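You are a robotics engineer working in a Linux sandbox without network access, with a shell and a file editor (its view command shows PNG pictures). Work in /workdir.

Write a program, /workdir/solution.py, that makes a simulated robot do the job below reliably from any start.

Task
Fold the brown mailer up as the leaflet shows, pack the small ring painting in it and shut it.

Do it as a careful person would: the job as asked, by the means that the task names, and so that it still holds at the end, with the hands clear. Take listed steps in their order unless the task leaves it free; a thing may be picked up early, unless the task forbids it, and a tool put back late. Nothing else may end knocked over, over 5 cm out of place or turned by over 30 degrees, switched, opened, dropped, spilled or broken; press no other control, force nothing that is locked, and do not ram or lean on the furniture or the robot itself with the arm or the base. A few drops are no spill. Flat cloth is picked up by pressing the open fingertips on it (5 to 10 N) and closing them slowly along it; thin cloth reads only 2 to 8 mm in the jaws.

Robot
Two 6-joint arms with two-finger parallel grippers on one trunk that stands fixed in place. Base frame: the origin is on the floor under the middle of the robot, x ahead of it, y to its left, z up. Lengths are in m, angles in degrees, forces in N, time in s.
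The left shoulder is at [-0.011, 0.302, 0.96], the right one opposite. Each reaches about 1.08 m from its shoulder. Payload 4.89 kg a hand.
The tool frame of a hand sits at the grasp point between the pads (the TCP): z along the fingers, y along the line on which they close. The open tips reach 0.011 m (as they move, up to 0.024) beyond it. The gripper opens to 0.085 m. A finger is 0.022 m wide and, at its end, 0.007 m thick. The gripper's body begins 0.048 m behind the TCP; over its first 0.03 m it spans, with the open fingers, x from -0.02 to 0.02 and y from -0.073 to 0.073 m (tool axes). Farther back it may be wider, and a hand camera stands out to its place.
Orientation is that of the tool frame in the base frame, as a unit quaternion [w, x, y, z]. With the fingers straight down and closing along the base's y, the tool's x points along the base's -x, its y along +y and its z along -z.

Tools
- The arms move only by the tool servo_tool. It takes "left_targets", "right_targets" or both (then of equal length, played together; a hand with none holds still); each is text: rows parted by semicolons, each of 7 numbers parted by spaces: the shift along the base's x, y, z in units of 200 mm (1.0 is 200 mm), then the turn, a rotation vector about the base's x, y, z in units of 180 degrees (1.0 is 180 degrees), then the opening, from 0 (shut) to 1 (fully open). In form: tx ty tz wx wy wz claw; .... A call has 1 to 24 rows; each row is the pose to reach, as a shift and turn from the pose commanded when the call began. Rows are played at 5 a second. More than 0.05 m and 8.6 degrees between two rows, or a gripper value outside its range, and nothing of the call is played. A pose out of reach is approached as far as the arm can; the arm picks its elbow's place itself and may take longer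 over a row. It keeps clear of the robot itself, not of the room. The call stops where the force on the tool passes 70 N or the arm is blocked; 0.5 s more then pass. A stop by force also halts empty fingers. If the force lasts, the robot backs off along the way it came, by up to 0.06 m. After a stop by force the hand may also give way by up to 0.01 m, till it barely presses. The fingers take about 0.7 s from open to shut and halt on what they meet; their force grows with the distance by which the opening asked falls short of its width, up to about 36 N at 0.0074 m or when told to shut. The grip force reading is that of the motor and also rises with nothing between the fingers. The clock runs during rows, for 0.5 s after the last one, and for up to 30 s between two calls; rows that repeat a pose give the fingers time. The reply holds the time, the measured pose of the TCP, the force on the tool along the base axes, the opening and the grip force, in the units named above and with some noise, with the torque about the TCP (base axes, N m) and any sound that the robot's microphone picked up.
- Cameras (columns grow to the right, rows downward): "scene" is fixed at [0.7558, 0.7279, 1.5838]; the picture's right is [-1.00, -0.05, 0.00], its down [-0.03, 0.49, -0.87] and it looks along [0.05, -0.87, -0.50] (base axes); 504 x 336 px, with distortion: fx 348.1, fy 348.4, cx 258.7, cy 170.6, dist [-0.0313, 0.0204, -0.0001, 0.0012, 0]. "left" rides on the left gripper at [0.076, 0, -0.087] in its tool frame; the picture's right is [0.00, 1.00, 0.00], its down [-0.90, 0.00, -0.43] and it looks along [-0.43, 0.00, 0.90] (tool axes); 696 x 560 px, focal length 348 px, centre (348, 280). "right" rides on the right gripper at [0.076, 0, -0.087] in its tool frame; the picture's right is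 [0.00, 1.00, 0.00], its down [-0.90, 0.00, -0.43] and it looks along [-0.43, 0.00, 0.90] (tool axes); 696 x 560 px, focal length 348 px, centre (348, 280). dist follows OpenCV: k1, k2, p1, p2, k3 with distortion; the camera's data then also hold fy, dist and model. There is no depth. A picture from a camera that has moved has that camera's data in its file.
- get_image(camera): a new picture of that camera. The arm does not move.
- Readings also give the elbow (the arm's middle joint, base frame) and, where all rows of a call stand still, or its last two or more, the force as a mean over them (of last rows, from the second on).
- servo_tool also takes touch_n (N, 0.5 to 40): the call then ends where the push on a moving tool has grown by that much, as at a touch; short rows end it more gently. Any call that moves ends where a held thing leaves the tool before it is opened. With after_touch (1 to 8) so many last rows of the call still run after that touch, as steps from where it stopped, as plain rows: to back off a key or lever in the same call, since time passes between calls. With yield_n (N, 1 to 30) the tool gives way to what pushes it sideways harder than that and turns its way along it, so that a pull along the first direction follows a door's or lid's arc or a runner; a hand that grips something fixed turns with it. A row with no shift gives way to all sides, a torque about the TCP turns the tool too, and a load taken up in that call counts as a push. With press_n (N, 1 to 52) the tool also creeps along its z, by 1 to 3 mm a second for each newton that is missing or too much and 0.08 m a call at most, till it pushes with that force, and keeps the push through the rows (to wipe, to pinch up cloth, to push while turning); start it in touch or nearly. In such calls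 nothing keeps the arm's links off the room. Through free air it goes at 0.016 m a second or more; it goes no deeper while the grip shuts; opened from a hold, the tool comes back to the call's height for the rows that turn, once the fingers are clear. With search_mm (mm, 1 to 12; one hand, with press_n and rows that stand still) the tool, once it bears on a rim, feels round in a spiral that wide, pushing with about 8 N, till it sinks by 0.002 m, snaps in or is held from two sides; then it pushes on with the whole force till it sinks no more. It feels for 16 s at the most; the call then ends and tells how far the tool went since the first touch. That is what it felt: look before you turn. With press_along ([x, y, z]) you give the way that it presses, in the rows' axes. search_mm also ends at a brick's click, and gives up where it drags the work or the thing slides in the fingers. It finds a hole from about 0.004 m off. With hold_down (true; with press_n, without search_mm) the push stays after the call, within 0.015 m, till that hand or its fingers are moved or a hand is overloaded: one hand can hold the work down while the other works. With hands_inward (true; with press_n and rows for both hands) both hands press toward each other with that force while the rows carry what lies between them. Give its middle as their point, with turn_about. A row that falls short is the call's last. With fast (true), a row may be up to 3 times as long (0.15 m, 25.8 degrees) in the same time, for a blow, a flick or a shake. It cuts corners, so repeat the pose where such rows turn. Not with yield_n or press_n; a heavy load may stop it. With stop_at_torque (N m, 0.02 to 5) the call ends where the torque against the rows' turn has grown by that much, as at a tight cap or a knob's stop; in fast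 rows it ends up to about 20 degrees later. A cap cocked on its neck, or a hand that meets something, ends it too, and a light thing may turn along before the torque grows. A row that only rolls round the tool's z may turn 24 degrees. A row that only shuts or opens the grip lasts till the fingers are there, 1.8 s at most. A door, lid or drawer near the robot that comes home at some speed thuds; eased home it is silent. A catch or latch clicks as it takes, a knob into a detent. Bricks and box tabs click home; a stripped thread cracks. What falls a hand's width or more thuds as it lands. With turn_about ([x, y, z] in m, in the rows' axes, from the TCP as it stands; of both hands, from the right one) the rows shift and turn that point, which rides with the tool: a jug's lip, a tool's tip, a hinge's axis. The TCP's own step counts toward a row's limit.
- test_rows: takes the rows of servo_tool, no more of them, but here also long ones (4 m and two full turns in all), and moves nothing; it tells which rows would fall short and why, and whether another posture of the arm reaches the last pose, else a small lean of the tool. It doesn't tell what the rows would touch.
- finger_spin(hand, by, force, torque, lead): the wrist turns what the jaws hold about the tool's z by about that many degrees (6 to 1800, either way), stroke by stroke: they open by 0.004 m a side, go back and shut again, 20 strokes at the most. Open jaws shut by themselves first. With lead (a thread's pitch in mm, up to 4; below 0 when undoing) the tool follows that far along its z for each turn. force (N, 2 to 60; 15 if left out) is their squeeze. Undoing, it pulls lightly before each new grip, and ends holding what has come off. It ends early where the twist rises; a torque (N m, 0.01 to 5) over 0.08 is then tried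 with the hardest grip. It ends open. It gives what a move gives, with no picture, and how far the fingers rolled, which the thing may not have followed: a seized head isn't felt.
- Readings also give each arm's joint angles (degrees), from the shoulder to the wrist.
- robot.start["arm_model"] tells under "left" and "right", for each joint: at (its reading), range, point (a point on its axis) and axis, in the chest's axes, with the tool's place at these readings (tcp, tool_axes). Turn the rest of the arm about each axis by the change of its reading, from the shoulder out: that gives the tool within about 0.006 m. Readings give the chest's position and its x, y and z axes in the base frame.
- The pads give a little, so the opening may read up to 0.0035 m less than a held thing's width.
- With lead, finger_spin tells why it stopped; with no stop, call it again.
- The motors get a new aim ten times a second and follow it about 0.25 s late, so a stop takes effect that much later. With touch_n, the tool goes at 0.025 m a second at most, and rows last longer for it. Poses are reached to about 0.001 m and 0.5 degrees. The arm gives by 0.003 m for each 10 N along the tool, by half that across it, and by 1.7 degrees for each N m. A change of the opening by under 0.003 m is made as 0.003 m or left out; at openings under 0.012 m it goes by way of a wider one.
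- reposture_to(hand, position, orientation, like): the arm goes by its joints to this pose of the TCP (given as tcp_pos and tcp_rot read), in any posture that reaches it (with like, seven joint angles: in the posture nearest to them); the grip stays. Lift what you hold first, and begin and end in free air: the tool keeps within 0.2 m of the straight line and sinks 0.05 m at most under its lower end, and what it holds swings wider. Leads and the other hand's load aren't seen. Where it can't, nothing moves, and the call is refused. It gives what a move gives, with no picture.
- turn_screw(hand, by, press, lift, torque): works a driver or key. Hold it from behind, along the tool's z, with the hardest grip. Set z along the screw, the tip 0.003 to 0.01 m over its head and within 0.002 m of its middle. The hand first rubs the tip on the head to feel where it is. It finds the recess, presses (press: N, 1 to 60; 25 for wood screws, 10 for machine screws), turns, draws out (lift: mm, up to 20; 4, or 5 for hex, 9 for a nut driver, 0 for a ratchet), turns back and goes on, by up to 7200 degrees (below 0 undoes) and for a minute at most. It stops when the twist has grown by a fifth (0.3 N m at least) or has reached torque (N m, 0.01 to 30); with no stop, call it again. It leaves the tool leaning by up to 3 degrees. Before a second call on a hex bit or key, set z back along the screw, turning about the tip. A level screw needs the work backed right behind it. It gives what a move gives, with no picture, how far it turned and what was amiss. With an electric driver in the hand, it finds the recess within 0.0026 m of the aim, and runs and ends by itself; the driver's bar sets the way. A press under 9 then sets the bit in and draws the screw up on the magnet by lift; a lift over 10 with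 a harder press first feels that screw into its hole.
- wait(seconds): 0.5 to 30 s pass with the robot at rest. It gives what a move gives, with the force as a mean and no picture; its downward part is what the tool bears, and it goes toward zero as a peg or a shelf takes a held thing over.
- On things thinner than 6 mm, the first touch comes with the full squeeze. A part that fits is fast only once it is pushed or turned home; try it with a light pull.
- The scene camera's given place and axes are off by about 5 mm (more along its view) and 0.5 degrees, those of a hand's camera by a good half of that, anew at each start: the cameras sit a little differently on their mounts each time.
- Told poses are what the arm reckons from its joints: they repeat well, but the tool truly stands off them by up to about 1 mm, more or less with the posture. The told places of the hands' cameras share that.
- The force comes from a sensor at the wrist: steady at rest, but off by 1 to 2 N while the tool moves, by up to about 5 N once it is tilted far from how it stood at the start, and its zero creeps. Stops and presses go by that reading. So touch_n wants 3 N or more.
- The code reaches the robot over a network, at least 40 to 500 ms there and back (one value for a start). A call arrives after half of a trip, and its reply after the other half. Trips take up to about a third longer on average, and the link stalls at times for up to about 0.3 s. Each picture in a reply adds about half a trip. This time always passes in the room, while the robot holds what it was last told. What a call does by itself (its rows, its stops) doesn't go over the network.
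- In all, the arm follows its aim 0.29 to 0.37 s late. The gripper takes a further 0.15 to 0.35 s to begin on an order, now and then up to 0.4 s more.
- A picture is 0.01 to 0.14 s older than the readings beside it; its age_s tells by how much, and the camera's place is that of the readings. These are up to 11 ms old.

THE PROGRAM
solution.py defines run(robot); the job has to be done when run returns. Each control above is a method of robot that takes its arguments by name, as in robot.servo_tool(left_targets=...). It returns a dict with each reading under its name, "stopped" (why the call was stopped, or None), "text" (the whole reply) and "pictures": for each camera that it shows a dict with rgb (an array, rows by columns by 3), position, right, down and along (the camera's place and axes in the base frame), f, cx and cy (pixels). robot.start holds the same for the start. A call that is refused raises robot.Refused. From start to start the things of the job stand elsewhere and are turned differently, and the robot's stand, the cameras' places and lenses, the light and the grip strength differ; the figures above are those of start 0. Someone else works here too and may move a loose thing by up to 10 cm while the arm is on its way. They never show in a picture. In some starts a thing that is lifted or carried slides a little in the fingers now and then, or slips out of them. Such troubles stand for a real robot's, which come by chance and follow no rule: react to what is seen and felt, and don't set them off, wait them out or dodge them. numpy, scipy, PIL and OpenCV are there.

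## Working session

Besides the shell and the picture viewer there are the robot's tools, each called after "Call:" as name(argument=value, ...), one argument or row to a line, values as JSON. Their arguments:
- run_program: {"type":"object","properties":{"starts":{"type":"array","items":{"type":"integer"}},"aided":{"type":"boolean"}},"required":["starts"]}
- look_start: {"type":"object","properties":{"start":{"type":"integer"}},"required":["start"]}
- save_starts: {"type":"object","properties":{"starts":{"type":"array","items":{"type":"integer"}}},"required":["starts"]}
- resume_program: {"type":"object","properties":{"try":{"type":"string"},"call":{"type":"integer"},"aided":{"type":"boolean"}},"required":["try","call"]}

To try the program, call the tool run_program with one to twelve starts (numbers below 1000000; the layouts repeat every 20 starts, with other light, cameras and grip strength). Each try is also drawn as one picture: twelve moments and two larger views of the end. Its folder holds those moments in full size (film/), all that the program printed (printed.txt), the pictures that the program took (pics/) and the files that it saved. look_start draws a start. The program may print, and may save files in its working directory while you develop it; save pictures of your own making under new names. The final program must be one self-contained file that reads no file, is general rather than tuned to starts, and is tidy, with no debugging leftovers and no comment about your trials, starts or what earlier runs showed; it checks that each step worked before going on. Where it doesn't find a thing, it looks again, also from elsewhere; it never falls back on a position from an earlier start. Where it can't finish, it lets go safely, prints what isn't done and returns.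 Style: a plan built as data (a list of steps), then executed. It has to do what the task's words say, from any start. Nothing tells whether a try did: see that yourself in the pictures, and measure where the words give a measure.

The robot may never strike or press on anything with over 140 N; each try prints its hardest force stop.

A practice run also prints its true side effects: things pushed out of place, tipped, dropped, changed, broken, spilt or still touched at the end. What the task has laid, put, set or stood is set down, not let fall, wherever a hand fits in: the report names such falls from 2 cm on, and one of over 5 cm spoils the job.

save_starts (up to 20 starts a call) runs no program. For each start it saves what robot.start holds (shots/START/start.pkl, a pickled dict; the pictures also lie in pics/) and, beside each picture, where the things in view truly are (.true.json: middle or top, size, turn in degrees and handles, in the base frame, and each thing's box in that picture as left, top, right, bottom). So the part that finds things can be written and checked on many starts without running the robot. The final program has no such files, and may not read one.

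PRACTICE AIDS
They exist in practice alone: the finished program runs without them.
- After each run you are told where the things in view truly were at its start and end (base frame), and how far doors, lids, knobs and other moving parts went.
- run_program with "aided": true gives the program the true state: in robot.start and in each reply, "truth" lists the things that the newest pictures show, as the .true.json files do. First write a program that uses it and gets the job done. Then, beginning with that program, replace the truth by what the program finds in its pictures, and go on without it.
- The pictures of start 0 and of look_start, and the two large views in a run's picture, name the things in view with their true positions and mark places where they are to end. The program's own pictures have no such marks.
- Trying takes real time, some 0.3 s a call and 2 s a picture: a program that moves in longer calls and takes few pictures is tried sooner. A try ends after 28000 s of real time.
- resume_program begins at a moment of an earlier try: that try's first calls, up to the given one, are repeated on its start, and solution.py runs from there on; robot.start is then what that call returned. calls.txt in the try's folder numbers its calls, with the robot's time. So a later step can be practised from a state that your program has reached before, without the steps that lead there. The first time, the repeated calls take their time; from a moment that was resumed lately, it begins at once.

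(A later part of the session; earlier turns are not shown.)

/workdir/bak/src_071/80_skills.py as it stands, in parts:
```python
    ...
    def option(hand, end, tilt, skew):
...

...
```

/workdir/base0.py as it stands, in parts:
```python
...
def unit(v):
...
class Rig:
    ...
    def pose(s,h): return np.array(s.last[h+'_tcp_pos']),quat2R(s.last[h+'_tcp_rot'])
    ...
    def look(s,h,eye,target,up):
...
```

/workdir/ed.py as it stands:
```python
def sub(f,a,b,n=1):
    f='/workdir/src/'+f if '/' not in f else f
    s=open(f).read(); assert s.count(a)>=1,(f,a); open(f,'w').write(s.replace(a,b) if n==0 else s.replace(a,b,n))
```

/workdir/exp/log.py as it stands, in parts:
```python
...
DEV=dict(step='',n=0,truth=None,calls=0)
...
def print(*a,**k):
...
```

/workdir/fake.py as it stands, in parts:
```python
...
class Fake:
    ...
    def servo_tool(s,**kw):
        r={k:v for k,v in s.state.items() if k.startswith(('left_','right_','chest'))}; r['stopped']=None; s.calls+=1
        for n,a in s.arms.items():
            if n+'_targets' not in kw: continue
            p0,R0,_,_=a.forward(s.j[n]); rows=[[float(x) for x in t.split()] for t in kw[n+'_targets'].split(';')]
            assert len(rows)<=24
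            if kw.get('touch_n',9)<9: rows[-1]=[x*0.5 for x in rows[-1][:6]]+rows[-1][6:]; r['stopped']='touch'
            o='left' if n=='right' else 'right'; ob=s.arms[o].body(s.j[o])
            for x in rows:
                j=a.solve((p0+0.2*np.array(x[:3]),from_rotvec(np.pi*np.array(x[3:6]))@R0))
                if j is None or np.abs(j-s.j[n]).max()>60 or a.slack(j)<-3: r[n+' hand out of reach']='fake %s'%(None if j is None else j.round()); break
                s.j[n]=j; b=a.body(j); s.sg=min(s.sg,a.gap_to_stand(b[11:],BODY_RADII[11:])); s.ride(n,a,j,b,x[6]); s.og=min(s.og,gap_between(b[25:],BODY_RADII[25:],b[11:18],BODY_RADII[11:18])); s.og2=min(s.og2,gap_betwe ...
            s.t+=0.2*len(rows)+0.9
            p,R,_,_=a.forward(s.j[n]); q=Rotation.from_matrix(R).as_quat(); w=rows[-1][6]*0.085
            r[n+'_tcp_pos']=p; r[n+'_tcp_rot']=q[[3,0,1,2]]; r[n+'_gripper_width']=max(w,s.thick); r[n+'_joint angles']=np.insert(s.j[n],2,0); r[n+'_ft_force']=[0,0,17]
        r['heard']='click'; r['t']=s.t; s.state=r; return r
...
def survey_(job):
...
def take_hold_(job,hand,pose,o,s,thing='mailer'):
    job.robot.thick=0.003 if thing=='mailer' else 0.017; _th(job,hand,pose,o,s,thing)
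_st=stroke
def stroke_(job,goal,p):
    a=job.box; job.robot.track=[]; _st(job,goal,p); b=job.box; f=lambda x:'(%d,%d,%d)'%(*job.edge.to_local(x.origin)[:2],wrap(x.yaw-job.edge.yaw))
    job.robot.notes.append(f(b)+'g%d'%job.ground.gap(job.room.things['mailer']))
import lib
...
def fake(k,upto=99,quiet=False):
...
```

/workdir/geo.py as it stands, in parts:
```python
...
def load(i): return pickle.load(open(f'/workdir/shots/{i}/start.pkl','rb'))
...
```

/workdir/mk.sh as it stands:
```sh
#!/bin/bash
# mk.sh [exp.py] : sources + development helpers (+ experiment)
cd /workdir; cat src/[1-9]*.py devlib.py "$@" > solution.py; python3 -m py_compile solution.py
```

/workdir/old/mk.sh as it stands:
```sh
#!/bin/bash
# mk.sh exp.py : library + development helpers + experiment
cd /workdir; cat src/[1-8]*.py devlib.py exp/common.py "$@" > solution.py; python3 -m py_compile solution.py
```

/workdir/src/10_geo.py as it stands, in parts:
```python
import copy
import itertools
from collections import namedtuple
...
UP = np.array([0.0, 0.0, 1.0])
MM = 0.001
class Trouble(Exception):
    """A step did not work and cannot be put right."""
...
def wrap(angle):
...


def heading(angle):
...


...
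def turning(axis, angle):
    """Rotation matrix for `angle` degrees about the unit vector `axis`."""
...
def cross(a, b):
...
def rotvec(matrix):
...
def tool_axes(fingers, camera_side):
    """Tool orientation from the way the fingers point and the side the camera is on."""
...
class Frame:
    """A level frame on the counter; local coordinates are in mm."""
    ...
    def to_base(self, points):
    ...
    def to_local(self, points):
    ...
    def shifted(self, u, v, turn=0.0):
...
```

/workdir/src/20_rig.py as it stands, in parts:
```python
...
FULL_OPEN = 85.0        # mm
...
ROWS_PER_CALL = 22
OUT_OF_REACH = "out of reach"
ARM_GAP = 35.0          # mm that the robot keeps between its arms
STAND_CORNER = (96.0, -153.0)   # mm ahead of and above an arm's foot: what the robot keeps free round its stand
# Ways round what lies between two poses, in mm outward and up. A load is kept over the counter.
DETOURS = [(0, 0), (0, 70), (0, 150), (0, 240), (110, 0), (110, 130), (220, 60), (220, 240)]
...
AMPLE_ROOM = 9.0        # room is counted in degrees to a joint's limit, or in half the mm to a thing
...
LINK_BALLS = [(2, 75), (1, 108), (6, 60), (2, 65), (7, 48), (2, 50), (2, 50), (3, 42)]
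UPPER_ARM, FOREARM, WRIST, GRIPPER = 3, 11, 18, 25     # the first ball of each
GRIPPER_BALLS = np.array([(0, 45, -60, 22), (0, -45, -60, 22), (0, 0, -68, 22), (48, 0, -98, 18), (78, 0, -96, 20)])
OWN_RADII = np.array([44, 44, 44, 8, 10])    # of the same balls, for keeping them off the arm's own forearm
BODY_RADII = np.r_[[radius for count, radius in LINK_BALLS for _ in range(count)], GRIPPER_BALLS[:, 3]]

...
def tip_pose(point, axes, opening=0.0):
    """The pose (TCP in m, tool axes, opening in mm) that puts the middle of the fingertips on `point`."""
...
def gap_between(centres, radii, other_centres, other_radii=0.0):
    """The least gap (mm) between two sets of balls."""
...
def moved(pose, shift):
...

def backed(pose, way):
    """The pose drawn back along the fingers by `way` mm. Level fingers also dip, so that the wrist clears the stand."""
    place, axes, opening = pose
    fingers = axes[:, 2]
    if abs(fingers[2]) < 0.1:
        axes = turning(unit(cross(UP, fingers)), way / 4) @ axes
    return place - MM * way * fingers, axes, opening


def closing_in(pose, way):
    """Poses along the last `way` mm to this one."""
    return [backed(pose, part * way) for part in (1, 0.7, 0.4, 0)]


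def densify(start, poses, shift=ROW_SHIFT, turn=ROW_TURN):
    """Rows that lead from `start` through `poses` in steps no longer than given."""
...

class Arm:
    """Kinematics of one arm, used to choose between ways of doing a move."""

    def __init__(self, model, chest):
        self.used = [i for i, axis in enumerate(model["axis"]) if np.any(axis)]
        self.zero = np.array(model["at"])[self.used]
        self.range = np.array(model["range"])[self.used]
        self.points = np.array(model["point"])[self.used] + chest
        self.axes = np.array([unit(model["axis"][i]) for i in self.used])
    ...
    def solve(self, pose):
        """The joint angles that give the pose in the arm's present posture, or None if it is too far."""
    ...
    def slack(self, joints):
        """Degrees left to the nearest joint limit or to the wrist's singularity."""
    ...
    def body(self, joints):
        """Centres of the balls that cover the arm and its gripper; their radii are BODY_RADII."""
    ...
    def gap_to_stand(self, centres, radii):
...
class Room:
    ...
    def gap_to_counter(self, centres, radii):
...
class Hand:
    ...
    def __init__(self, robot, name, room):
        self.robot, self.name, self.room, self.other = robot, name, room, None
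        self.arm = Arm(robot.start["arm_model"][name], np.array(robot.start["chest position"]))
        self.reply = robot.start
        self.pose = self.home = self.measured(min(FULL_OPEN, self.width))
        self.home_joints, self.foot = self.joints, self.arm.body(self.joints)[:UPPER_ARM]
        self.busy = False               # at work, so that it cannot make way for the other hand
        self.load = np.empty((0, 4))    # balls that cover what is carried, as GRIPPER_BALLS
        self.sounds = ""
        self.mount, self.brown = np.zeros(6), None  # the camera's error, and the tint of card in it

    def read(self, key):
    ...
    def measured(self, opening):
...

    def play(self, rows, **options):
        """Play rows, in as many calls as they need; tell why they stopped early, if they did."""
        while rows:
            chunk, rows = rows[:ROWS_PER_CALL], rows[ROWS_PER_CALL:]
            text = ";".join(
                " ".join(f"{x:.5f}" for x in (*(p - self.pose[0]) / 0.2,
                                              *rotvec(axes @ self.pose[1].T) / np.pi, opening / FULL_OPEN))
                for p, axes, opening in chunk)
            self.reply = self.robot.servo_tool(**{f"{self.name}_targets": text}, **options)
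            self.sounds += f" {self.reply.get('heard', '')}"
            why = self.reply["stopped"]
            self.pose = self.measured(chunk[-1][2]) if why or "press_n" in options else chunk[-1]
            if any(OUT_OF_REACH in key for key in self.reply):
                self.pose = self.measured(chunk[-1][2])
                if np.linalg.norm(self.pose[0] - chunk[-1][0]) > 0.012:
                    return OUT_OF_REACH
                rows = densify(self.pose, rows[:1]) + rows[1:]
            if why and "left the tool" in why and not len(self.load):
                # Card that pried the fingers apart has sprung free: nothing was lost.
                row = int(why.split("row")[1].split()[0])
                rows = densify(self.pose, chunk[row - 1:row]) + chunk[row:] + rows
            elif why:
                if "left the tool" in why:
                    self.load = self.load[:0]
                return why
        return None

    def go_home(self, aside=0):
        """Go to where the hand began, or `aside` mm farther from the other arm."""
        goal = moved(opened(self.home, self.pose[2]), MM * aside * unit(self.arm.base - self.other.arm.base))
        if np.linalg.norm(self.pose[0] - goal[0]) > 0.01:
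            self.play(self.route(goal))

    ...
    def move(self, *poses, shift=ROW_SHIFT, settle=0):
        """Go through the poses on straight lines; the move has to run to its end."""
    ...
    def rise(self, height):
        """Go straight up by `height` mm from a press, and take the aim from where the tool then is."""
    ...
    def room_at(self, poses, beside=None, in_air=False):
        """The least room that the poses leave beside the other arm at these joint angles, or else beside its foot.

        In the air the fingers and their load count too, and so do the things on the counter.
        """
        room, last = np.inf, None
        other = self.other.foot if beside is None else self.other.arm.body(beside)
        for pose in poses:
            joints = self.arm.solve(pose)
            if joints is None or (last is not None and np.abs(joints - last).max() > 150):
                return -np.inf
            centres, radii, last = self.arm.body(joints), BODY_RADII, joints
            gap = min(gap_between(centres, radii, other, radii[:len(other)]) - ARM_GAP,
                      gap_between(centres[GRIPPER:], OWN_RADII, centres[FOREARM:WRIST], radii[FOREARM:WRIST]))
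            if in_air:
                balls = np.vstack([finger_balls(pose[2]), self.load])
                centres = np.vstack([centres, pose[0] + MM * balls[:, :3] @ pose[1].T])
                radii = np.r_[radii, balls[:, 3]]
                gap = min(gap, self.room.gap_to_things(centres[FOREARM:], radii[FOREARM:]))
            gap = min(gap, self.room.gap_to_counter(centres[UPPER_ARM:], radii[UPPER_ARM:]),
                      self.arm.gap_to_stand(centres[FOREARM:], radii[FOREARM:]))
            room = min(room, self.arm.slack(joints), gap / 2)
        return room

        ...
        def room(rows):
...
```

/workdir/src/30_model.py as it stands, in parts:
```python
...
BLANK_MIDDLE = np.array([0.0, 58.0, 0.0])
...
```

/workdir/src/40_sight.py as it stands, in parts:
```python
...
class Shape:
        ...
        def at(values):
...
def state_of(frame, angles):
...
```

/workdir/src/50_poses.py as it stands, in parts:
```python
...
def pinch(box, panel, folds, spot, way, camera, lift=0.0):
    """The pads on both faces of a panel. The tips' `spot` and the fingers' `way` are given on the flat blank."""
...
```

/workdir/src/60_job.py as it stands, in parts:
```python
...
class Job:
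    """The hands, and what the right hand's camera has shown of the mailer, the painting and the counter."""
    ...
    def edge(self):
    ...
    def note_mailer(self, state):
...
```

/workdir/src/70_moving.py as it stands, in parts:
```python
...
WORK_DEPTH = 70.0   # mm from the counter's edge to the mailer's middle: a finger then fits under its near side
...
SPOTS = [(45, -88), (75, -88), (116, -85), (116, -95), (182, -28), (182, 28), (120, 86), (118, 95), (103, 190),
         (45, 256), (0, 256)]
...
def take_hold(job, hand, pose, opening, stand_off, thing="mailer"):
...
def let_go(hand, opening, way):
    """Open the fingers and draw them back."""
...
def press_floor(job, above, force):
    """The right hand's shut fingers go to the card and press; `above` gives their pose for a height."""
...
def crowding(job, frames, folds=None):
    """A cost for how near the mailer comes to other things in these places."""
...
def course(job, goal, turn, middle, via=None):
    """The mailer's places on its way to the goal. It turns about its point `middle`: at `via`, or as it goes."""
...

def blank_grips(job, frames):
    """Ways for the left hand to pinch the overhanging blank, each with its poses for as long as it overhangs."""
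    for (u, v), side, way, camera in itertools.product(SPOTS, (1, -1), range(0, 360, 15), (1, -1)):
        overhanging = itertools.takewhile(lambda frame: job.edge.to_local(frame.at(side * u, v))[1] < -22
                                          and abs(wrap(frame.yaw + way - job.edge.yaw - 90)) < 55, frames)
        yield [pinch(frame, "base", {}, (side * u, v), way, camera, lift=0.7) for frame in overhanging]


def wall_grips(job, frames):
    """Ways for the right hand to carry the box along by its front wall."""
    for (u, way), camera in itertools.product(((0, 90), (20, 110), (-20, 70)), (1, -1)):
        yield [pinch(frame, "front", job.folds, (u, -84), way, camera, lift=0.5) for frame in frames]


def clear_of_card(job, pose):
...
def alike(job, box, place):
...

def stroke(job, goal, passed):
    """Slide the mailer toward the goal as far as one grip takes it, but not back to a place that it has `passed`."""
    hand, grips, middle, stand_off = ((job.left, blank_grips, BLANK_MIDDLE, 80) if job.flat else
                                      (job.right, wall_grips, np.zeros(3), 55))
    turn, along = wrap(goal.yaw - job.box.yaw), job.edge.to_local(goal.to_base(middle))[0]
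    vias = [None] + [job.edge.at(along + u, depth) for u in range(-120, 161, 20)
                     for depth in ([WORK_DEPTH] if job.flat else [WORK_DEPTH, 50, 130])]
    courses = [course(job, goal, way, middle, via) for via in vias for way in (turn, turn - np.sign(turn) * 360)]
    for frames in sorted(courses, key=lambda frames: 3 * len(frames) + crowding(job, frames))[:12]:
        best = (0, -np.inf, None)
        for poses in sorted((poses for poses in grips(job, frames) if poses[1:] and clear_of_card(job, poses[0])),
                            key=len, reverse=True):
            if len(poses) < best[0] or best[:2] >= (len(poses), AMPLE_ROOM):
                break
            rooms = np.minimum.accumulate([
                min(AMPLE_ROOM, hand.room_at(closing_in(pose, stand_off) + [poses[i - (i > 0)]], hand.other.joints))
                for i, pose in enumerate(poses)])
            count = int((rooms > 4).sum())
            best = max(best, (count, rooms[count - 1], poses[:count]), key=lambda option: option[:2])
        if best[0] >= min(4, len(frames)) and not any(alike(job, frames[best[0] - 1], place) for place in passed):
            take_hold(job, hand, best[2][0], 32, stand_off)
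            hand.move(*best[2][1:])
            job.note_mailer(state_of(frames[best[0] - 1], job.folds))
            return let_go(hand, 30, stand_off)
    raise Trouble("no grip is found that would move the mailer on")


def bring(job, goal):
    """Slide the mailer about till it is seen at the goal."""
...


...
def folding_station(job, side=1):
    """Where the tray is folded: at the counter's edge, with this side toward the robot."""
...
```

Call:
resume_program(
  try="106_start69",
  call=82,
)

```text
start 69: the program ran to its end; ended at 189 s after 1 calls; force stops 0; side effects: none; picture: runs/110_start69/film.png
truly, at the start (base frame, m): brown mailer middle [0.745, -0.001, 0.913], turned -56.0 degrees; small ring painting middle [0.812, 0.344, 0.967], turned -177.0 degrees; brown mailer inside top [0.748, 0.001, 0.914], turned -56.0 degrees; brown mailer left front ear middle [0.608, 0.048, 0.913], turned to -0.0 degrees (shut 90.0, open 0.0); brown mailer front wall middle [0.672, -0.05, 0.913], turned to -0.0 degrees (shut 90.0, open 0.0); brown mailer left inner wall middle [0.646, 0.148, 0.913], turned to 0.0 degrees (shut 90.0, open 0.0); brown mailer right front ear middle [0.738, -0.147, 0.913], turned to -0.0 degrees (shut 90.0, open 0.0); brown mailer left wall top middle [0.662, 0.123, 0.913], turned to -0.0 degrees (shut 90.0, open 0.0); brown mailer left outer wall middle [0.678, 0.098, 0.913], turned to -0.0 degrees (shut 90.0, open 0.0); brown mailer left back ear middle [0.752, 0.144, 0.913], turned to -0.0 degrees (shut 90.0, open 0.0); brown mailer right outer wall middle [0.812, -0.101, 0.913], turned to -0.0 degrees (shut 90.0, open 0.0); brown mailer right wall top middle [0.828, -0.126, 0.913], turned to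 -0.0 degrees (shut 90.0, open 0.0); picture holder middle [0.812, 0.344, 0.928], turned -177.0 degrees; brown mailer back wall middle [0.818, 0.048, 0.913], turned to -0.1 degrees (shut 90.0, open 0.0)
truly, at the end (base frame, m): brown mailer middle [0.613, -0.012, 0.913], turned -146.0 degrees; small ring painting middle [0.812, 0.344, 0.967], turned -177.0 degrees; brown mailer inside top [0.615, -0.016, 0.914], turned -146.0 degrees; brown mailer right inner wall middle [0.465, -0.113, 0.912], turned to 0.4 degrees (shut 90.0, open 0.0); brown mailer right wall top middle [0.489, -0.097, 0.912], turned to -0.0 degrees (shut 90.0, open 0.0); brown mailer right back ear middle [0.565, -0.15, 0.913], turned to 0.3 degrees (shut 90.0, open 0.0); brown mailer right outer wall middle [0.514, -0.08, 0.912], turned to -0.5 degrees (shut 90.0, open 0.0); brown mailer right front ear middle [0.467, -0.007, 0.913], turned to 0.0 degrees (shut 90.0, open 0.0); brown mailer right lid wing middle [0.628, -0.215, 0.913], turned to 0.3 degrees (shut 90.0, open 0.0); brown mailer back wall middle [0.663, -0.085, 0.913], turned to 0.0 degrees (shut 90.0, open 0.0); brown mailer lid middle [0.711, -0.157, 0.913], turned to 0.1 degrees (shut 90.0, open 0.0); brown mailer front wall middle [0.564, 0.06, 0.913], turned to -0.0 degrees (shut 90.0, open 0.0); brown mailer tuck flap middle [0.758, -0.225, 0.913], turned to 0.0 degrees (shut 90.0, open 0.0); brown mailer left outer wall middle [0.712, 0.055, 0.913], turned to 0.0 degrees (shut 90.0, open 0.0); brown mailer left back ear middle [0.758, -0.018, 0.913], turned to 0.1 degrees (shut 90.0, open 0.0); brown mailer left front ear middle [0.661, 0.125, 0.913], turned to 0.1 degrees (shut 90.0, open 0.0)
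truly, parts that move: brown mailer left front ear turns from 90 (shut) to 0 (open) degrees: -0 at the start, -0 to 0.1 on the way, 0.1 at the end; brown mailer front wall turns from 90 (shut) to 0 (open) degrees: -0 at the start, -0 to -0 on the way, -0 at the end; brown mailer left inner wall turns from 90 (shut) to 0 (open) degrees: 0 at the start, 0 to 0 on the way, 0 at the end; brown mailer right front ear turns from 90 (shut) to 0 (open) degrees: -0 at the start, -0 to -0 on the way, 0 at the end; brown mailer left wall top turns from 90 (shut) to 0 (open) degrees: -0 at the start, -0 to -0 on the way, -0 at the end; brown mailer left outer wall turns from 90 (shut) to 0 (open) degrees: -0 at the start, -0 to -0 on the way, 0 at the end; brown mailer left back ear turns from 90 (shut) to 0 (open) degrees: -0 at the start, -0 to 0.1 on the way, 0.1 at the end; brown mailer right outer wall turns from 90 (shut) to 0 (open) degrees: -0 at the start, -0.5 to -0 on the way, -0.5 at the end
None t: 188.7
left_tcp_pos: [0.4097, -0.2167, 0.9138]
left_tcp_rot: [0.2, 0.286, 0.767, 0.539]
left_ft_force: [2.9, 2.1, 2.0]
left_wrist_torque: [-0.31, 0.32, 0.14]
left_gripper_width: 0.0328
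left_grip_force: 0.2
left_joint angles: [66.8, 62.2, 0.0, 40.4, 52.3, 147.7, 54.8]
left_elbow: [0.2019, 0.0721, 1.158]
right_tcp_pos: [0.5862, -0.0553, 1.2341]
right_tcp_rot: [0.0, 0.0, 1.0, -0.003]
right_ft_force: [0.4, 1.2, -0.1]
right_wrist_torque: [-0.14, 0.05, 0.0]
right_gripper_width: 0.0848
right_grip_force: 0.0
right_joint angles: [22.7, 21.2, 0.0, 51.0, 72.1, 90.2, 22.7]
right_elbow: [0.1991, -0.3542, 1.356]
left joints allow a turn about the tool's z of: [230.0, -120.0]
chest position: [0.0, -0.0,  [ 0.4101 -0.2172  0.9135]
```

```bash
cd /workdir; cat > e.py <<'E'
from ed import sub
f='src/20_rig.py'
sub(f,'''OWN_RADII = np.array([44, 44, 44, 8, 10])    # of the same balls, for keeping them off the arm's own forearm
''','')
sub(f,'''ARM_GAP = 35.0          # mm that the robot keeps between its arms
''','''ARM_GAP = 35.0          # mm that the robot keeps between its arms
OWN_GAP = 24.0          # the same between a gripper and its own forearm
''')
sub(f,"UPPER_ARM, FOREARM, WRIST, GRIPPER = 3, 11, 18, 25     #","UPPER_ARM, FOREARM, WRIST, GRIPPER, CAMERA = 3, 11, 18, 25, 28     #")
sub(f,'''                      gap_between(centres[GRIPPER:], OWN_RADII, centres[FOREARM:WRIST], radii[FOREARM:WRIST]))
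''','''                      gap_between(centres[GRIPPER:CAMERA], radii[GRIPPER:CAMERA],
                                  centres[FOREARM:WRIST], radii[FOREARM:WRIST]) - OWN_GAP)
''')
s=open(f).read(); a=s.index('    def play(self'); b=s.index('    def go_home(')
s=s[:a]+'''    def send(self, rows, **options):
        """Play the rows of one call. Returns the robot's words on those that fell short, if any did."""
        text = ";".join(
            " ".join(f"{x:.5f}" for x in (*(place - self.pose[0]) / 0.2,
                                          *rotvec(axes @ self.pose[1].T) / np.pi, opening / FULL_OPEN))
            for place, axes, opening in rows)
        self.reply = self.robot.servo_tool(**{f"{self.name}_targets": text}, **options)
        self.sounds += f" {self.reply.get('heard', '')}"
        short = "".join(words for key, words in self.reply.items() if OUT_OF_REACH in key)
        self.pose = self.measured(rows[-1][2]) if short or self.reply["stopped"] or "press_n" in options else rows[-1]
        return short

    def play(self, rows, **options):
        """Play rows, in as many calls as they need; tell why they stopped early, if they did."""
        while rows:
            start, chunk, rows = self.pose, rows[:ROWS_PER_CALL], rows[ROWS_PER_CALL:]
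            short, why = self.send(chunk, **options), self.reply["stopped"]
            if short and np.linalg.norm(self.pose[0] - chunk[-1][0]) > 0.012:
                # An arm that stays at the end of its room may swing into another posture, so it goes back.
                self.barred += chunk[-1:] * ("robot's body" in short)
                self.send(densify(self.pose, [start, *chunk][first_row(short) - 1:-1][::-1])[:ROWS_PER_CALL + 2])
                return OUT_OF_REACH
            if why and "left the tool" in why and not len(self.load):
                # Card that pried the fingers apart has sprung free: nothing was lost.
                rows = chunk[first_row(why) - 1:] + rows
            elif why:
                if "left the tool" in why:
                    self.load = self.load[:0]
                return why
            if short or why:
                rows = densify(self.pose, rows[:1]) + rows[1:]
        return None

'''+s[b:]
open(f,'w').write(s)
sub(f,'''class Arm:''','''def first_row(words):
    """The number of the first row that the robot's words name."""
    return int(re.search(r"row (\\d+)", words)[1])


class Arm:''')
sub(f,'''        self.sounds = ""
        self.mount''','''        self.barred = []                # poses at which the robot has found itself in its own way
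        self.sounds = ""
        self.mount''')
sub(f,'''                return -np.inf
            centres, radii, last''','''                return -np.inf
            if any(np.abs(pose[0] - place).max() < 0.015 and np.abs(pose[1] - axes).max() < 0.15
                   for place, axes, _ in self.barred):
                return -np.inf
            centres, radii, last''')
E
python3 e.py; sed -n 1,25p src/10_geo.py; sed -i 's/^import itertools$/import itertools\nimport re/' src/10_geo.py; sed -i "s/='fake %s'%/='row 1 fake %s'%/" fake.py;  WHY=1 ./py fake.py 9
```

```text
import copy
import itertools
from collections import namedtuple

import cv2
import numpy as np
from scipy import ndimage, optimize
from scipy.spatial import distance
from scipy.spatial.transform import Rotation

# ---------------------------------------------------------------- geometry

UP = np.array([0.0, 0.0, 1.0])
MM = 0.001


class Trouble(Exception):
    """A step did not work and cannot be put right."""


def unit(v):
    v = np.asarray(v, float)
    return v / np.linalg.norm(v)


9 t=92 calls 52 pics 14 cpu 79 (431,12,0)g119 (428,16,-21)g120 (428,31,-48)g62 (453,43,-62)g13 (393,43,-62)g73 (430,49,-69)g34 | FAIL 2 fold the front wall up: no grip is found that would move the mailer on
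```

```bash
cd /workdir; grep -n "def agreement" -A14 src/40_sight.py; cat > e.py <<'E'
from ed import sub
f='src/70_moving.py'
s=open(f).read(); a=s.index('def stroke('); b=s.index('def bring(')
s=s[:a]+'''def longest_grip(job, hand, grips, stand_off):
    """The poses of that grip which the hand can keep up longest."""
    best = (0, -np.inf, [])
    for poses in sorted((poses for poses in grips if poses[1:] and clear_of_card(job, poses[0])), key=len, reverse=True):
        if len(poses) < best[0] or best[:2] >= (len(poses), AMPLE_ROOM):
            break
        rooms = list(itertools.takewhile(lambda room: room > 4, (
            hand.room_at(closing_in(pose, stand_off) + [before], hand.other.joints)
            for before, pose in zip(poses[:1] + poses, poses))))
        best = max(best, (len(rooms), min(rooms + [AMPLE_ROOM]), poses[:len(rooms)]), key=lambda option: option[:2])
    return best[2]


def stroke(job, goal, passed):
    """Slide the mailer toward the goal as far as one grip takes it, but not back to a place that it has `passed`."""
    hands, grips, middle, stand_off = (((job.left, job.right), blank_grips, BLANK_MIDDLE, 80) if job.flat else
                                       ((job.right,), wall_grips, np.zeros(3), 55))
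    turn, along = wrap(goal.yaw - job.box.yaw), job.edge.to_local(goal.to_base(middle))[0]
    vias = [None] + [job.edge.at(along + u, depth) for u in range(-120, 161, 20)
                     for depth in ([WORK_DEPTH] if job.flat else [WORK_DEPTH, 50, 130])]
    courses = [course(job, goal, way, middle, via) for via in vias for way in (turn, turn - np.sign(turn) * 360)]
    courses.sort(key=lambda frames: 3 * len(frames) + crowding(job, frames))
    for frames, hand in itertools.product(courses[:12], hands):
        poses = longest_grip(job, hand, grips(job, frames), stand_off)
        end = frames[len(poses) - 1]
        if len(poses) >= min(4, len(frames)) and not any(alike(job, end, place) for place in passed):
            take_hold(job, hand, poses[0], 32, stand_off)
            hand.move(*poses[1:])
            job.note_mailer(state_of(end, job.folds))
            return let_go(hand, 30, stand_off)
    raise Trouble("no grip is found that would move the mailer on")


'''+s[b:]
open(f,'w').write(s)
sub('/workdir/fake.py',"job.robot.thick=0.003 if thing=='mailer' else 0.017;","job.robot.thick=0.003 if thing=='mailer' else 0.017; job.robot.who=hand.name[0];")
sub('/workdir/fake.py',"job.robot.notes.append(f(b)","job.robot.notes.append(job.robot.who+f(b)")
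E
python3 e.py;  WHY=1 ./py fake.py 9
```

```text
362:def agreement(view, evidence, shape, state):
363-    """The share of the shape's silhouette that has the thing just inside it and something else just outside."""
364-    chosen, pixels, normals = shape.silhouette(view, state)
365-    depths = (shape.rim(state)[0][chosen] - view.told_place) @ view.told_axes[:, 2]
366-    steps = normals * (6 * MM * view.focal / np.maximum(depths, 0.05))[:, None]
367-    inside, outside = sample(evidence, pixels - steps), sample(evidence, pixels + steps)
368-    browner = sample(view.tint, pixels - steps) - sample(view.tint, pixels + steps)
369-    agrees = (inside - outside > 1) | ((inside > 0) & (browner > 0.12) & (shape is MAILER))
370-    shown = (inside != 0) & (outside != 0)
371-    return agrees[shown].mean() if shown.sum() > 30 else 1.0
372-
373-
374-def leaning_painting(box, u=0.0, v=-BASE_V):
375-    """The state of the painting when it leans on the front wall, with the middle of its upper edge at u, v."""
376-    lean = 180 - PAINTING_LEAN[1]
9 t=92 calls 52 pics 14 cpu 50 l(431,12,0)g119 l(428,16,-21)g120 l(428,31,-48)g62 l(453,43,-62)g13 l(393,43,-62)g73 l(430,49,-69)g34 | FAIL 2 fold the front wall up: no grip is found that would move the mailer on
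```

```bash
cd /workdir; cat > q.py <<'E'
from fake import *
r=Fake(9); r.k=9; job=Job(r); survey_(job); E=job.edge
st=folding_station(job); print('station',E.to_local(st.origin),wrap(st.yaw-E.yaw))
job.note_mailer(state_of(Frame(E.at(430,49),E.yaw-69),{}))
frames=course(job,st,wrap(st.yaw-job.box.yaw),BLANK_MIDDLE)
def parts(h,p):
    j=h.arm.solve(p)
    if j is None: return [-99]*5
    b=h.arm.body(j)
    return [h.arm.slack(j),(gap_between(b,BODY_RADII,h.other.foot,BODY_RADII[:3])-35)/2,(gap_between(b[25:28],BODY_RADII[25:28],b[11:18],BODY_RADII[11:18])-24)/2,job.room.gap_to_counter(b[3:],BODY_RADII[3:])/2,h.arm.gap_to_stand(b[11:],BODY_RADII[11:])/2]
for h in (job.left,job.right):
    out=[]
    for key,poses in zip(itertools.product(SPOTS,(1,-1),range(0,360,15),(1,-1)),blank_grips(job,frames)):
        if len(poses)==len(frames):
            P=np.array([parts(h,q) for p in poses for q in closing_in(p,80)]).min(0); out.append((P.min(),key,P.round(),clear_of_card(job,poses[0])))
    for x in sorted(out,key=lambda x:-x[0])[:12]: print(h.name,x[1:])
E
./py q.py
```

```text
station [447.0927  70.       0.    ] -90.0
left (((118, 95), 1, 150, -1), array([17., 62., 24., 44., 22.]), np.False_)
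left (((118, 95), 1, 150, 1), array([17., 62., 24., 44., 22.]), np.False_)
left (((120, 86), 1, 150, -1), array([16., 63., 24., 47., 20.]), np.False_)
left (((120, 86), 1, 150, 1), array([16., 63., 24., 47., 20.]), np.False_)
left (((118, 95), 1, 135, -1), array([14., 98., 45., 41., 30.]), np.False_)
left (((118, 95), 1, 135, 1), array([14., 98., 45., 29., 30.]), np.False_)
left (((120, 86), 1, 135, -1), array([13., 99., 46., 44., 28.]), np.False_)
left (((120, 86), 1, 135, 1), array([13., 99., 46., 30., 28.]), np.False_)
left (((118, 95), 1, 165, 1), array([15., 33.,  5., 44., 16.]), np.False_)
left (((120, 86), 1, 165, 1), array([15., 34.,  5., 47., 15.]), np.False_)
left (((118, 95), 1, 165, -1), array([15., 33.,  5., 44., 16.]), np.False_)
left (((120, 86), 1, 165, -1), array([15., 34.,  5., 47., 15.]), np.False_)
right (((116, -85), 1, 180, -1), array([ 6., 53., 16., 54.,  4.]), np.False_)
right (((116, -85), 1, 180, 1), array([ 7., 53., 16., 54.,  4.]), np.False_)
right (((116, -95), 1, 180, -1), array([ 8., 49., 15., 54.,  3.]), np.False_)
right (((116, -95), 1, 180, 1), array([ 8., 49., 15., 54.,  3.]), np.True_)
right (((116, -95), 1, 195, 1), array([ 2., 82., 37., 53., 15.]), np.False_)
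right (((116, -95), 1, 195, -1), array([ 2., 82., 37., 53., 15.]), np.False_)
right (((116, -85), 1, 195, 1), array([ 1., 85., 37., 53., 16.]), np.False_)
right (((116, -85), 1, 195, -1), array([ 1., 87., 37., 53., 16.]), np.False_)
right (((116, -95), 1, 210, -1), array([  1., 117.,  60.,  44.,  28.]), np.False_)
right (((116, -95), 1, 210, 1), array([  1., 100.,  60.,  48.,  28.]), np.False_)
right (((116, -85), 1, 210, -1), array([  0., 121.,  60.,  42.,  28.]), np.False_)
right (((116, -85), 1, 210, 1), array([  0., 103.,  60.,  48.,  28.]), np.False_)
```

```bash
cd /workdir; ls exp; grep -il "twist\|spin" exp/* runs/0[0-3]*/solution.py | head -20; ls *.md 2>/dev/null; for r in runs/00[2-9]*; do echo == $r; head -c 500 $r/printed.txt; done 2>/dev/null | head -70
```

```text
aid.py
body.py
common.py
drop.py
dry.py
e10.py
e11.py
e12.py
e13.py
e14.py
e15.py
e16.py
e17.py
e18.py
e19.py
e20.py
e21.py
e22.py
e23.py
e24.py
e25.py
e26.py
e27.py
e28.py
e29.py
e30.py
e31.py
e32.py
e33.py
e34.py
e35.py
e36.py
e37.py
e38.py
far.py
k1.py
k2.py
k3.py
log.py
p1.py
peek.py
plan1.py
plan2.py
roll.py
s1.py
selfc.py
slip.py
t1.py
t2.py
t3.py
t4.py
t5.py
t6.py
t7.py
t8.py
t9.py
v1.py
v2.py
v3.py
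v4.py
v5.py
v6.py
v7.py
x.py
runs/010_start2/solution.py
runs/011_start2/solution.py
runs/012_start2/solution.py
runs/013_start2/solution.py
runs/014_start2/solution.py
runs/015_start2/solution.py
runs/016_start2/solution.py
runs/017_start2/solution.py
runs/018_start2/solution.py
runs/019_start2/solution.py
runs/020_start2/solution.py
runs/021_start2/solution.py
runs/022_start2/solution.py
runs/023_start2/solution.py
runs/024_start2/solution.py
runs/025_start2/solution.py
runs/026_start2/solution.py
runs/027_start2/solution.py
runs/028_start2/solution.py
runs/029_start2/solution.py
== runs/002_start0
right err [-12.2  -1.1   1.3] 0.8 F [1.4, -0.1, 1.1] None t 2.5 [-0.4, 52.6, 0.0, 3.6, 40.8, 90.0, -0.5]
taken dict_keys(['stopped', 'text', 'taken', 'truth', 'pictures'])
t: 2.5
left_tcp_pos: [0.3817, 0.0687, 1.2163]
left_tcp_rot: [0.0, 0.0, 1.0, 0.001]
left_ft_force: [0.3, 0.5, 0.9]
left_wrist_torque: [-0.07, 0.05, 0.01]
left_gripper_width: 0.0851
left_grip_force: 0.1
left_joint angles: [31.2, -3.7, 0.0, 82.8, 79.0, 90.1, 31.2]
left_elbow: [0.0328, 0.428, 1.3838]
right_tcp_pos: [0.7565, -0.291== runs/003_start9
left err [-0.4  0.5 -0.5] 0.2 F [-0.1, 0.0, 1.7] None t 3.7 [4.9, 32.2, 0.0, 82.4, 127.1, 46.1, 108.1] 
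left err [ 0.  -0.1  0.2] 0.1 F [0.1, 0.1, 2.2] None t 5.0 [4.9, 35.9, 0.0, 85.7, 134.4, 46.1, 108.2] 
left err [0.3 0.2 9.8] 0.1 F [-0.6, 0.1, 3.0] stopped in row 1 (left hand): the force on the tool changed by as much as was asked; the commanded pose now lies on the row's line, as far along as the tool got t 6.8 [4.9, 36.8, 0.0, 86.3, 135.9, 46.1, 108.2] 
t: 6.8
left_tcp_pos: [0.751, 0.0579,== runs/004_start9
left err [-0.4 -0.  -0.6] 0.2 F [-0.1, 0.0, 1.8] None t 3.7 [7.8, 40.0, 0.0, 70.1, 125.3, 46.7, 112.0] 
left err [-0.5  0.2  0.3] 0.2 F [-0.1, 0.2, 2.4] None t 5.0 [7.8, 43.5, 0.0, 73.9, 133.0, 46.7, 112.0] 
left err [-0.3  0.4 10.3] 0.1 F [1.0, -0.4, 2.9] stopped in row 1 (left hand): the force on the tool changed by as much as was asked; the commanded pose now lies on the row's line, as far along as the tool got t 6.6 [7.8, 43.9, 0.0, 74.2, 133.6, 46.7, 112.1] 
left err [-0.2  0.3 -0.6] 0.7 F == runs/005_start9
touch z 0.9109832192447006
(-130, 0) tip [  29.9 -129.9   -0.3] F [ 0.17 -0.53  1.25] {} ([0.745, -0.001, 0.912], -56.0, 0) 
(np.float64(-122.0), np.float64(0.0)) tip [  30.1 -125.2   -0.1] F [  1.11 -10.5    3.11] {} ([0.745, -0.001, 0.912], -56.0, 0) 
(np.float64(-115.36825748732971), np.float64(24.749999999999996)) tip [  30.7 -118.2   23.1] F [  1.23 -13.4   -0.39] {'front wall': 25.4, 'right outer wall': 0.6} ([0.747, 0.0, 0.913], -56.0, 0) 
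(-140, 26) tip [  30.3 -139.8   25.2] F [ 0.19 -0== runs/006_start9
[-122.6    0.2] tip [  30.1 -124.8    0.3] F [ 0.55 -7.25  1.24] {'front wall': 7.0, 'right outer wall': 0.6} ([0.747, 0.0, 0.912], -56.0, 0) 
[-111.2   26.5] tip [  30.4 -114.7   27.1] F [  0.17 -12.45   3.16] {'front wall': 38.3, 'right outer wall': 0.6} ([0.747, 0.0, 0.912], -56.0, 0) 
[-100   25] tip [  29.7 -101.7   26.2] F [ 0.5  -8.85  4.87] {'front wall': 57.9, 'right outer wall': 0.6} ([0.747, 0.0, 0.912], -56.0, 0) 
[-140   25] tip [  29.8 -139.4   25.1] F [ 0.13 -0.18  0.5 ] {'front w== runs/007_start9
[-38  35] tip [ 50.6 -38.4  36. ] F [ 0.51 -4.48  1.93] {'front wall': 135.7, 'right front ear': -2.5, 'left front ear': -2.5} ([0.749, 0.001, 0.912], -56.0, 0) 
{'front wall': 135.6, 'right front ear': -2.5, 'left front ear': -2.5} ([0.749, 0.001, 0.912], -56.0, 0)
[-110   35] tip [  50.3 -109.8   35.6] F [ 0.18 -0.2   0.07] {'front wall': 80.4, 'right front ear': -1.2, 'left front ear': -1.2} ([0.749, 0.001, 0.912], -56.0, 0) 
[-33  22] tip [ 50.8 -36.6  26. ] F [  0.61 -18.14   9.92] {'front == runs/008_start2
/workdir/runs/008_start2 ['.link', 'solution.py', 'printed.txt', 'pics'] True
left err [-0.3 -0.1  0.2] 0.2 F [-1.8, 0.1, -0.6] None t 6.5 [21.5, -9.7, 0.0, 99.5, 119.3, 49.1, -49.3] 
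(array([ 0.4497, -0.2704,  1.1499]), array([[-0.0057, -1.    , -0.0028],
       [-1.    ,  0.0057,  0.0028],
       [-0.0028,  0.0028, -1.    ]]))
(array([ 0.4497, -0.2704,  1.15  ]), array([[-1.   , -0.002,  0.004],
       [-0.002,  1.   ,  0.002],
       [-0.004,  0.002, -1.   ]]))
right err [ 0.6 -0.3 -0.2] 0.1 == runs/009_start2
{} ([0.745, -0.301, 0.912], -132.0, 0)
    {} ([0.745, -0.301, 0.912], -132.0, 0) [-1.3, -0.1, 8.0] [-0.03, 0.06, 0.0] [0.7448, -0.3012, 0.9245]
    {} ([0.731, -0.317, 0.912], -132.0, 0) [1.9, 1.1, 7.2] [0.21, -0.16, -0.01] [0.726, -0.3226, 0.9238]
    {} ([0.745, -0.303, 0.912], -132.0, 0) [-2.6, -2.3, 7.3] [-0.11, 0.14, -0.02] [0.7449, -0.3024, 0.9241]
    {} ([0.732, -0.317, 0.912], -131.0, 0) [1.5, 1.5, 7.2] [0.17, 0.01, -0.02] [0.7261, -0.3222, 0.9243]
    {} ([0.745, -0.304, 0.912], -132.
```

```bash
cd /workdir; grep STEP runs/106_start69/log.txt; sed -n 1,30p runs/009_start2/printed.txt | cut -c1-140; cat > exp/tw.py <<'E'
DEV.update(resume=('106_start69',2))
def run(robot):
    job=Job(robot); h=job.right
    for opening,force,turn,step in ((85,17,-45,7.9),(85,25,45,7.9),(85,17,-45,3),(60,17,45,7.9),(85,10,-45,7.9)):
        box=job.box; p=box.to_base(BLANK_MIDDLE); ax=lambda t: tool_axes(-UP,heading(job.edge.yaw-90+t))
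        above=lambda z,t=-turn/2: tip_pose(p+MM*z*UP,ax(t),opening)
        press_floor(job,above,force)
        h.play(densify(h.pose,[(h.pose[0],ax(turn/2),opening)],turn=step),press_n=force,press_along=[0,0,-1],hold_down=True)
        print(opening,force,step,h.width,h.force,h.read('wrist_torque'),end=' ')
        h.rise(20); h.move(moved(h.pose,0.07*UP))
        job.note_mailer(state_of(Frame(p,box.yaw+0.7*turn).shifted(*-BLANK_MIDDLE[:2]),{})); job.look()
        print('turned %.1f of %d'%(wrap(job.box.yaw-box.yaw),turn),((job.box.to_base(BLANK_MIDDLE)-p)/MM).round())
E
./mk.sh exp/log.py exp/tw.py
```

```text
STEP 0 find the mailer and the painting calls 0
STEP 1 draw the blank to the counter's edge calls 22
STEP 2 fold the front wall up calls 33
{} ([0.745, -0.301, 0.912], -132.0, 0)
    {} ([0.745, -0.301, 0.912], -132.0, 0) [-1.3, -0.1, 8.0] [-0.03, 0.06, 0.0] [0.7448, -0.3012, 0.9245]
    {} ([0.731, -0.317, 0.912], -132.0, 0) [1.9, 1.1, 7.2] [0.21, -0.16, -0.01] [0.726, -0.3226, 0.9238]
    {} ([0.745, -0.303, 0.912], -132.0, 0) [-2.6, -2.3, 7.3] [-0.11, 0.14, -0.02] [0.7449, -0.3024, 0.9241]
    {} ([0.732, -0.317, 0.912], -131.0, 0) [1.5, 1.5, 7.2] [0.17, 0.01, -0.02] [0.7261, -0.3222, 0.9243]
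    {} ([0.745, -0.304, 0.912], -132.0, 0) [-1.8, -2.3, 7.9] [-0.14, 0.17, -0.04] [0.7443, -0.3019, 0.9242]
    {} ([0.736, -0.314, 0.912], -131.0, 0) [2.0, 1.9, 5.4] [0.17, -0.06, 0.0] [0.726, -0.3221, 0.924]
    {} ([0.744, -0.306, 0.912], -132.0, 0) [-2.6, -4.0, 6.9] [-0.05, 0.12, 0.01] [0.7441, -0.3018, 0.9244]
    {} ([0.744, -0.306, 0.912], -132.0, 0) [-1.2, -0.8, 6.1] [0.13, 0.04, 0.0] [0.664, -0.3953, 0.9246]
    {} ([0.743, -0.306, 0.912], -132.0, 0) [-0.6, -0.1, 6.2] [0.08, 0.08, -0.18] [0.6641, -0.3948, 0.9247]
75 2.585392781943585
85 2.385392781943607
87 0.18539278194351638
89 2.285392781943507
right err [ 0.2  0.3 -0.1] 0.0 F [1.8, -1.3, -0.7] None t 74.1 [3.5, 41.4, 0.0, 56.6, 62.6, 119.9, 145.2] 
```

Call:
resume_program(
  try="106_start69",
  call=33,
  aided=true,
)

```text
start 69: the program ran to its end; ended at 173 s after 57 calls; force stops 0; side effects: none; picture: runs/111_start69/film.png
truly, at the start (base frame, m): brown mailer middle [0.745, -0.001, 0.913], turned -56.0 degrees; small ring painting middle [0.812, 0.344, 0.967], turned -177.0 degrees; brown mailer inside top [0.748, 0.001, 0.914], turned -56.0 degrees; brown mailer left front ear middle [0.608, 0.048, 0.913], turned to -0.0 degrees (shut 90.0, open 0.0); brown mailer front wall middle [0.672, -0.05, 0.913], turned to -0.0 degrees (shut 90.0, open 0.0); brown mailer left inner wall middle [0.646, 0.148, 0.913], turned to 0.0 degrees (shut 90.0, open 0.0); brown mailer right front ear middle [0.738, -0.147, 0.913], turned to -0.0 degrees (shut 90.0, open 0.0); brown mailer left wall top middle [0.662, 0.123, 0.913], turned to -0.0 degrees (shut 90.0, open 0.0); brown mailer left outer wall middle [0.678, 0.098, 0.913], turned to -0.0 degrees (shut 90.0, open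 0.0); brown mailer left back ear middle [0.752, 0.144, 0.913], turned to -0.0 degrees (shut 90.0, open 0.0); brown mailer right outer wall middle [0.812, -0.101, 0.913], turned to -0.0 degrees (shut 90.0, open 0.0); brown mailer right wall top middle [0.828, -0.126, 0.913], turned to -0.0 degrees (shut 90.0, open 0.0); picture holder middle [0.812, 0.344, 0.928], turned -177.0 degrees; brown mailer back wall middle [0.818, 0.048, 0.913], turned to -0.1 degrees (shut 90.0, open 0.0)
truly, at the end (base frame, m): brown mailer middle [0.595, 0.007, 0.913], turned -56.0 degrees; small ring painting middle [0.812, 0.344, 0.967], turned -177.0 degrees; brown mailer inside top [0.599, 0.009, 0.914], turned -56.0 degrees; brown mailer left inner wall middle [0.497, 0.156, 0.912], turned to -0.0 degrees (shut 90.0, open 0.0); brown mailer left wall top middle [0.513, 0.132, 0.913], turned to -0.0 degrees (shut 90.0, open 0.0); brown mailer back wall middle [0.669, 0.056, 0.913], turned to -0.0 degrees (shut 90.0, open 0.0); brown mailer left outer wall middle [0.529, 0.107, 0.913], turned to 0.0 degrees (shut 90.0, open 0.0); brown mailer left back ear middle [0.603, 0.153, 0.913], turned to 0.1 degrees (shut 90.0, open 0.0); brown mailer front wall middle [0.522, -0.041, 0.913], turned to 0.1 degrees (shut 90.0, open 0.0); brown mailer left front ear middle [0.459, 0.057, 0.913], turned to 0.1 degrees (shut 90.0, open 0.0); brown mailer right outer wall middle [0.662, -0.093, 0.913], turned to 0.0 degrees (shut 90.0, open 0.0); brown mailer left lid wing middle [0.686, 0.189, 0.913], turned to 0.0 degrees (shut 90.0, open 0.0); brown mailer right back ear middle [0.732, -0.043, 0.913], turned to 0.1 degrees (shut 90.0, open 0.0); brown mailer lid middle [0.741, 0.103, 0.913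], turned to 0.0 degrees (shut 90.0, open 0.0); brown mailer right front ear middle [0.588, -0.138, 0.913], turned to 0.1 degrees (shut 90.0, open 0.0); brown mailer right wall top middle [0.678, -0.118, 0.913], turned to -0.0 degrees (shut 90.0, open 0.0)
truly, parts that move: brown mailer left front ear turns from 90 (shut) to 0 (open) degrees: -0 at the start, -0 to 0.1 on the way, 0.1 at the end; brown mailer front wall turns from 90 (shut) to 0 (open) degrees: -0 at the start, -0 to 0.1 on the way, 0.1 at the end; brown mailer left inner wall turns from 90 (shut) to 0 (open) degrees: 0 at the start, 0 to 0 on the way, -0 at the end; brown mailer right front ear turns from 90 (shut) to 0 (open) degrees: -0 at the start, -0 to 0.1 on the way, 0.1 at the end; brown mailer left wall top turns from 90 (shut) to 0 (open) degrees: -0 at the start, -0 to -0 on the way, -0 at the end; brown mailer left outer wall turns from 90 (shut) to 0 (open) degrees: -0 at the start, -0 to -0 on the way, 0 at the end; brown mailer left back ear turns from 90 (shut) to 0 (open) degrees: -0 at the start, -0 to 0.1 on the way, 0.1 at the end; brown mailer right outer wall turns from 90 (shut) to 0 (open) degrees: -0 at the start, -0 to -0 on the way, 0 at the end
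85 17 7.9 88.0 [ 1.2 -0.4 16.3] [-0.16, 0.02, 0.44] turned -0.4 of -45 [-3.  1.  0.]
85 25 7.9 88.0 [ 0.5  3.4 22. ] [0.09, 0.05, -0.5] turned 0.3 of 45 [-1. -0.  0.]
85 17 3 88.0 [ 2.  -0.2 15.6] [-0.2, 0.03, 0.37] turned -0.0 of -45 [ 0. -0.  0.]
60 17 7.9 63.6 [ 2.1  4.2 16. ] [0.11, 0.25, -0.3] turned 0.9 of 45 [-3. -2.  0.]
85 10 7.9 85.99999999999999 [1.6 0.  8.5] [-0.05, 0.05, 0.24] turned -0.8 of -45 [-4.  1.  0.]
```

```bash
cd /workdir; cat > e.py <<'E'
from ed import sub
f='src/70_moving.py'
s=open(f).read(); a=s.index('def blank_grips('); b=s.index('def wall_grips(')
s=s[:a]+'''def blank_grips(job, frames):
    """Ways for the left hand to pinch the overhanging blank, each with its poses for as long as it overhangs."""
    for pitch, (u, v), side, way, camera in itertools.product((0, 12), SPOTS, (1, -1), range(0, 360, 15), (1, -1)):
        overhanging = itertools.takewhile(lambda frame: job.edge.to_local(frame.at(side * u, v))[1] < -22
                                          and abs(wrap(frame.yaw + way - job.edge.yaw - 90)) < 55, frames)
        yield [tipped(pinch(frame, "base", {}, (side * u, v), way, camera, lift=0.7 + pitch / 1.4), pitch)
               for frame in overhanging]


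'''+s[b:]
open(f,'w').write(s)
sub(f,'''    hands, grips, middle, stand_off = (((job.left, job.right), blank_grips, BLANK_MIDDLE, 80) if job.flat else
                                       ((job.right,), wall_grips, np.zeros(3), 55))''','''    hand, grips, middle, opening, stand_off = ((job.left, blank_grips, BLANK_MIDDLE, 38, 80) if job.flat else
                                               (job.right, wall_grips, np.zeros(3), 31, 55))''')
sub(f,'''    courses.sort(key=lambda frames: 3 * len(frames) + crowding(job, frames))
    for frames, hand in itertools.product(courses[:12], hands):''','''    for frames in sorted(courses, key=lambda frames: 3 * len(frames) + crowding(job, frames))[:12]:''')
sub(f,"poses[0], 32, stand_off)","poses[0], opening, stand_off)")
sub(f,"let_go(hand, 30, stand_off)","let_go(hand, opening, stand_off)")
f='src/20_rig.py'
s=open(f).read(); a=s.index('def backed('); b=s.index('def closing_in(')
s=s[:a]+'''def tipped(pose, pitch):
    """The pose turned about the TCP so that the fingers point `pitch` degrees farther down."""
    place, axes, opening = pose
    return place, turning(unit(cross(UP, axes[:, 2])), pitch) @ axes, opening


def backed(pose, way):
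    """The pose drawn back along the fingers by `way` mm. Level fingers also dip, so that the wrist clears the stand."""
    fingers = pose[1][:, 2]
    return moved(tipped(pose, way / 4) if abs(fingers[2]) < 0.1 else pose, -MM * way * fingers)


'''+s[b:]
open(f,'w').write(s)
E
python3 e.py;  WHY=1 ./py fake.py 9
```

```text
9 t=647 calls 276 pics 50 cpu 24 l(427,22,-35)g91 l(447,69,-90)g16 r(447,69,-138)g106 r(467,69,-145)g82 r(467,49,-152)g74 r(447,69,90)g173 r(447,69,-6)g90 r(447,69,-90)g226 r(507,139,0)g101 Pl40/68 room 9 r(627,49,30)g38 | 2:OWN -22/43; 3:arms 71 slack 2 counter 97; 3:OWN -33/34; 6:STAND 9; 7:THING 4; 7:OWN -1/57; 7:STAND 9; 8:THING 81; 9:THING 9; 12:arms 19 slack 29 counter 84; cam [-220.  127.  335.]
```

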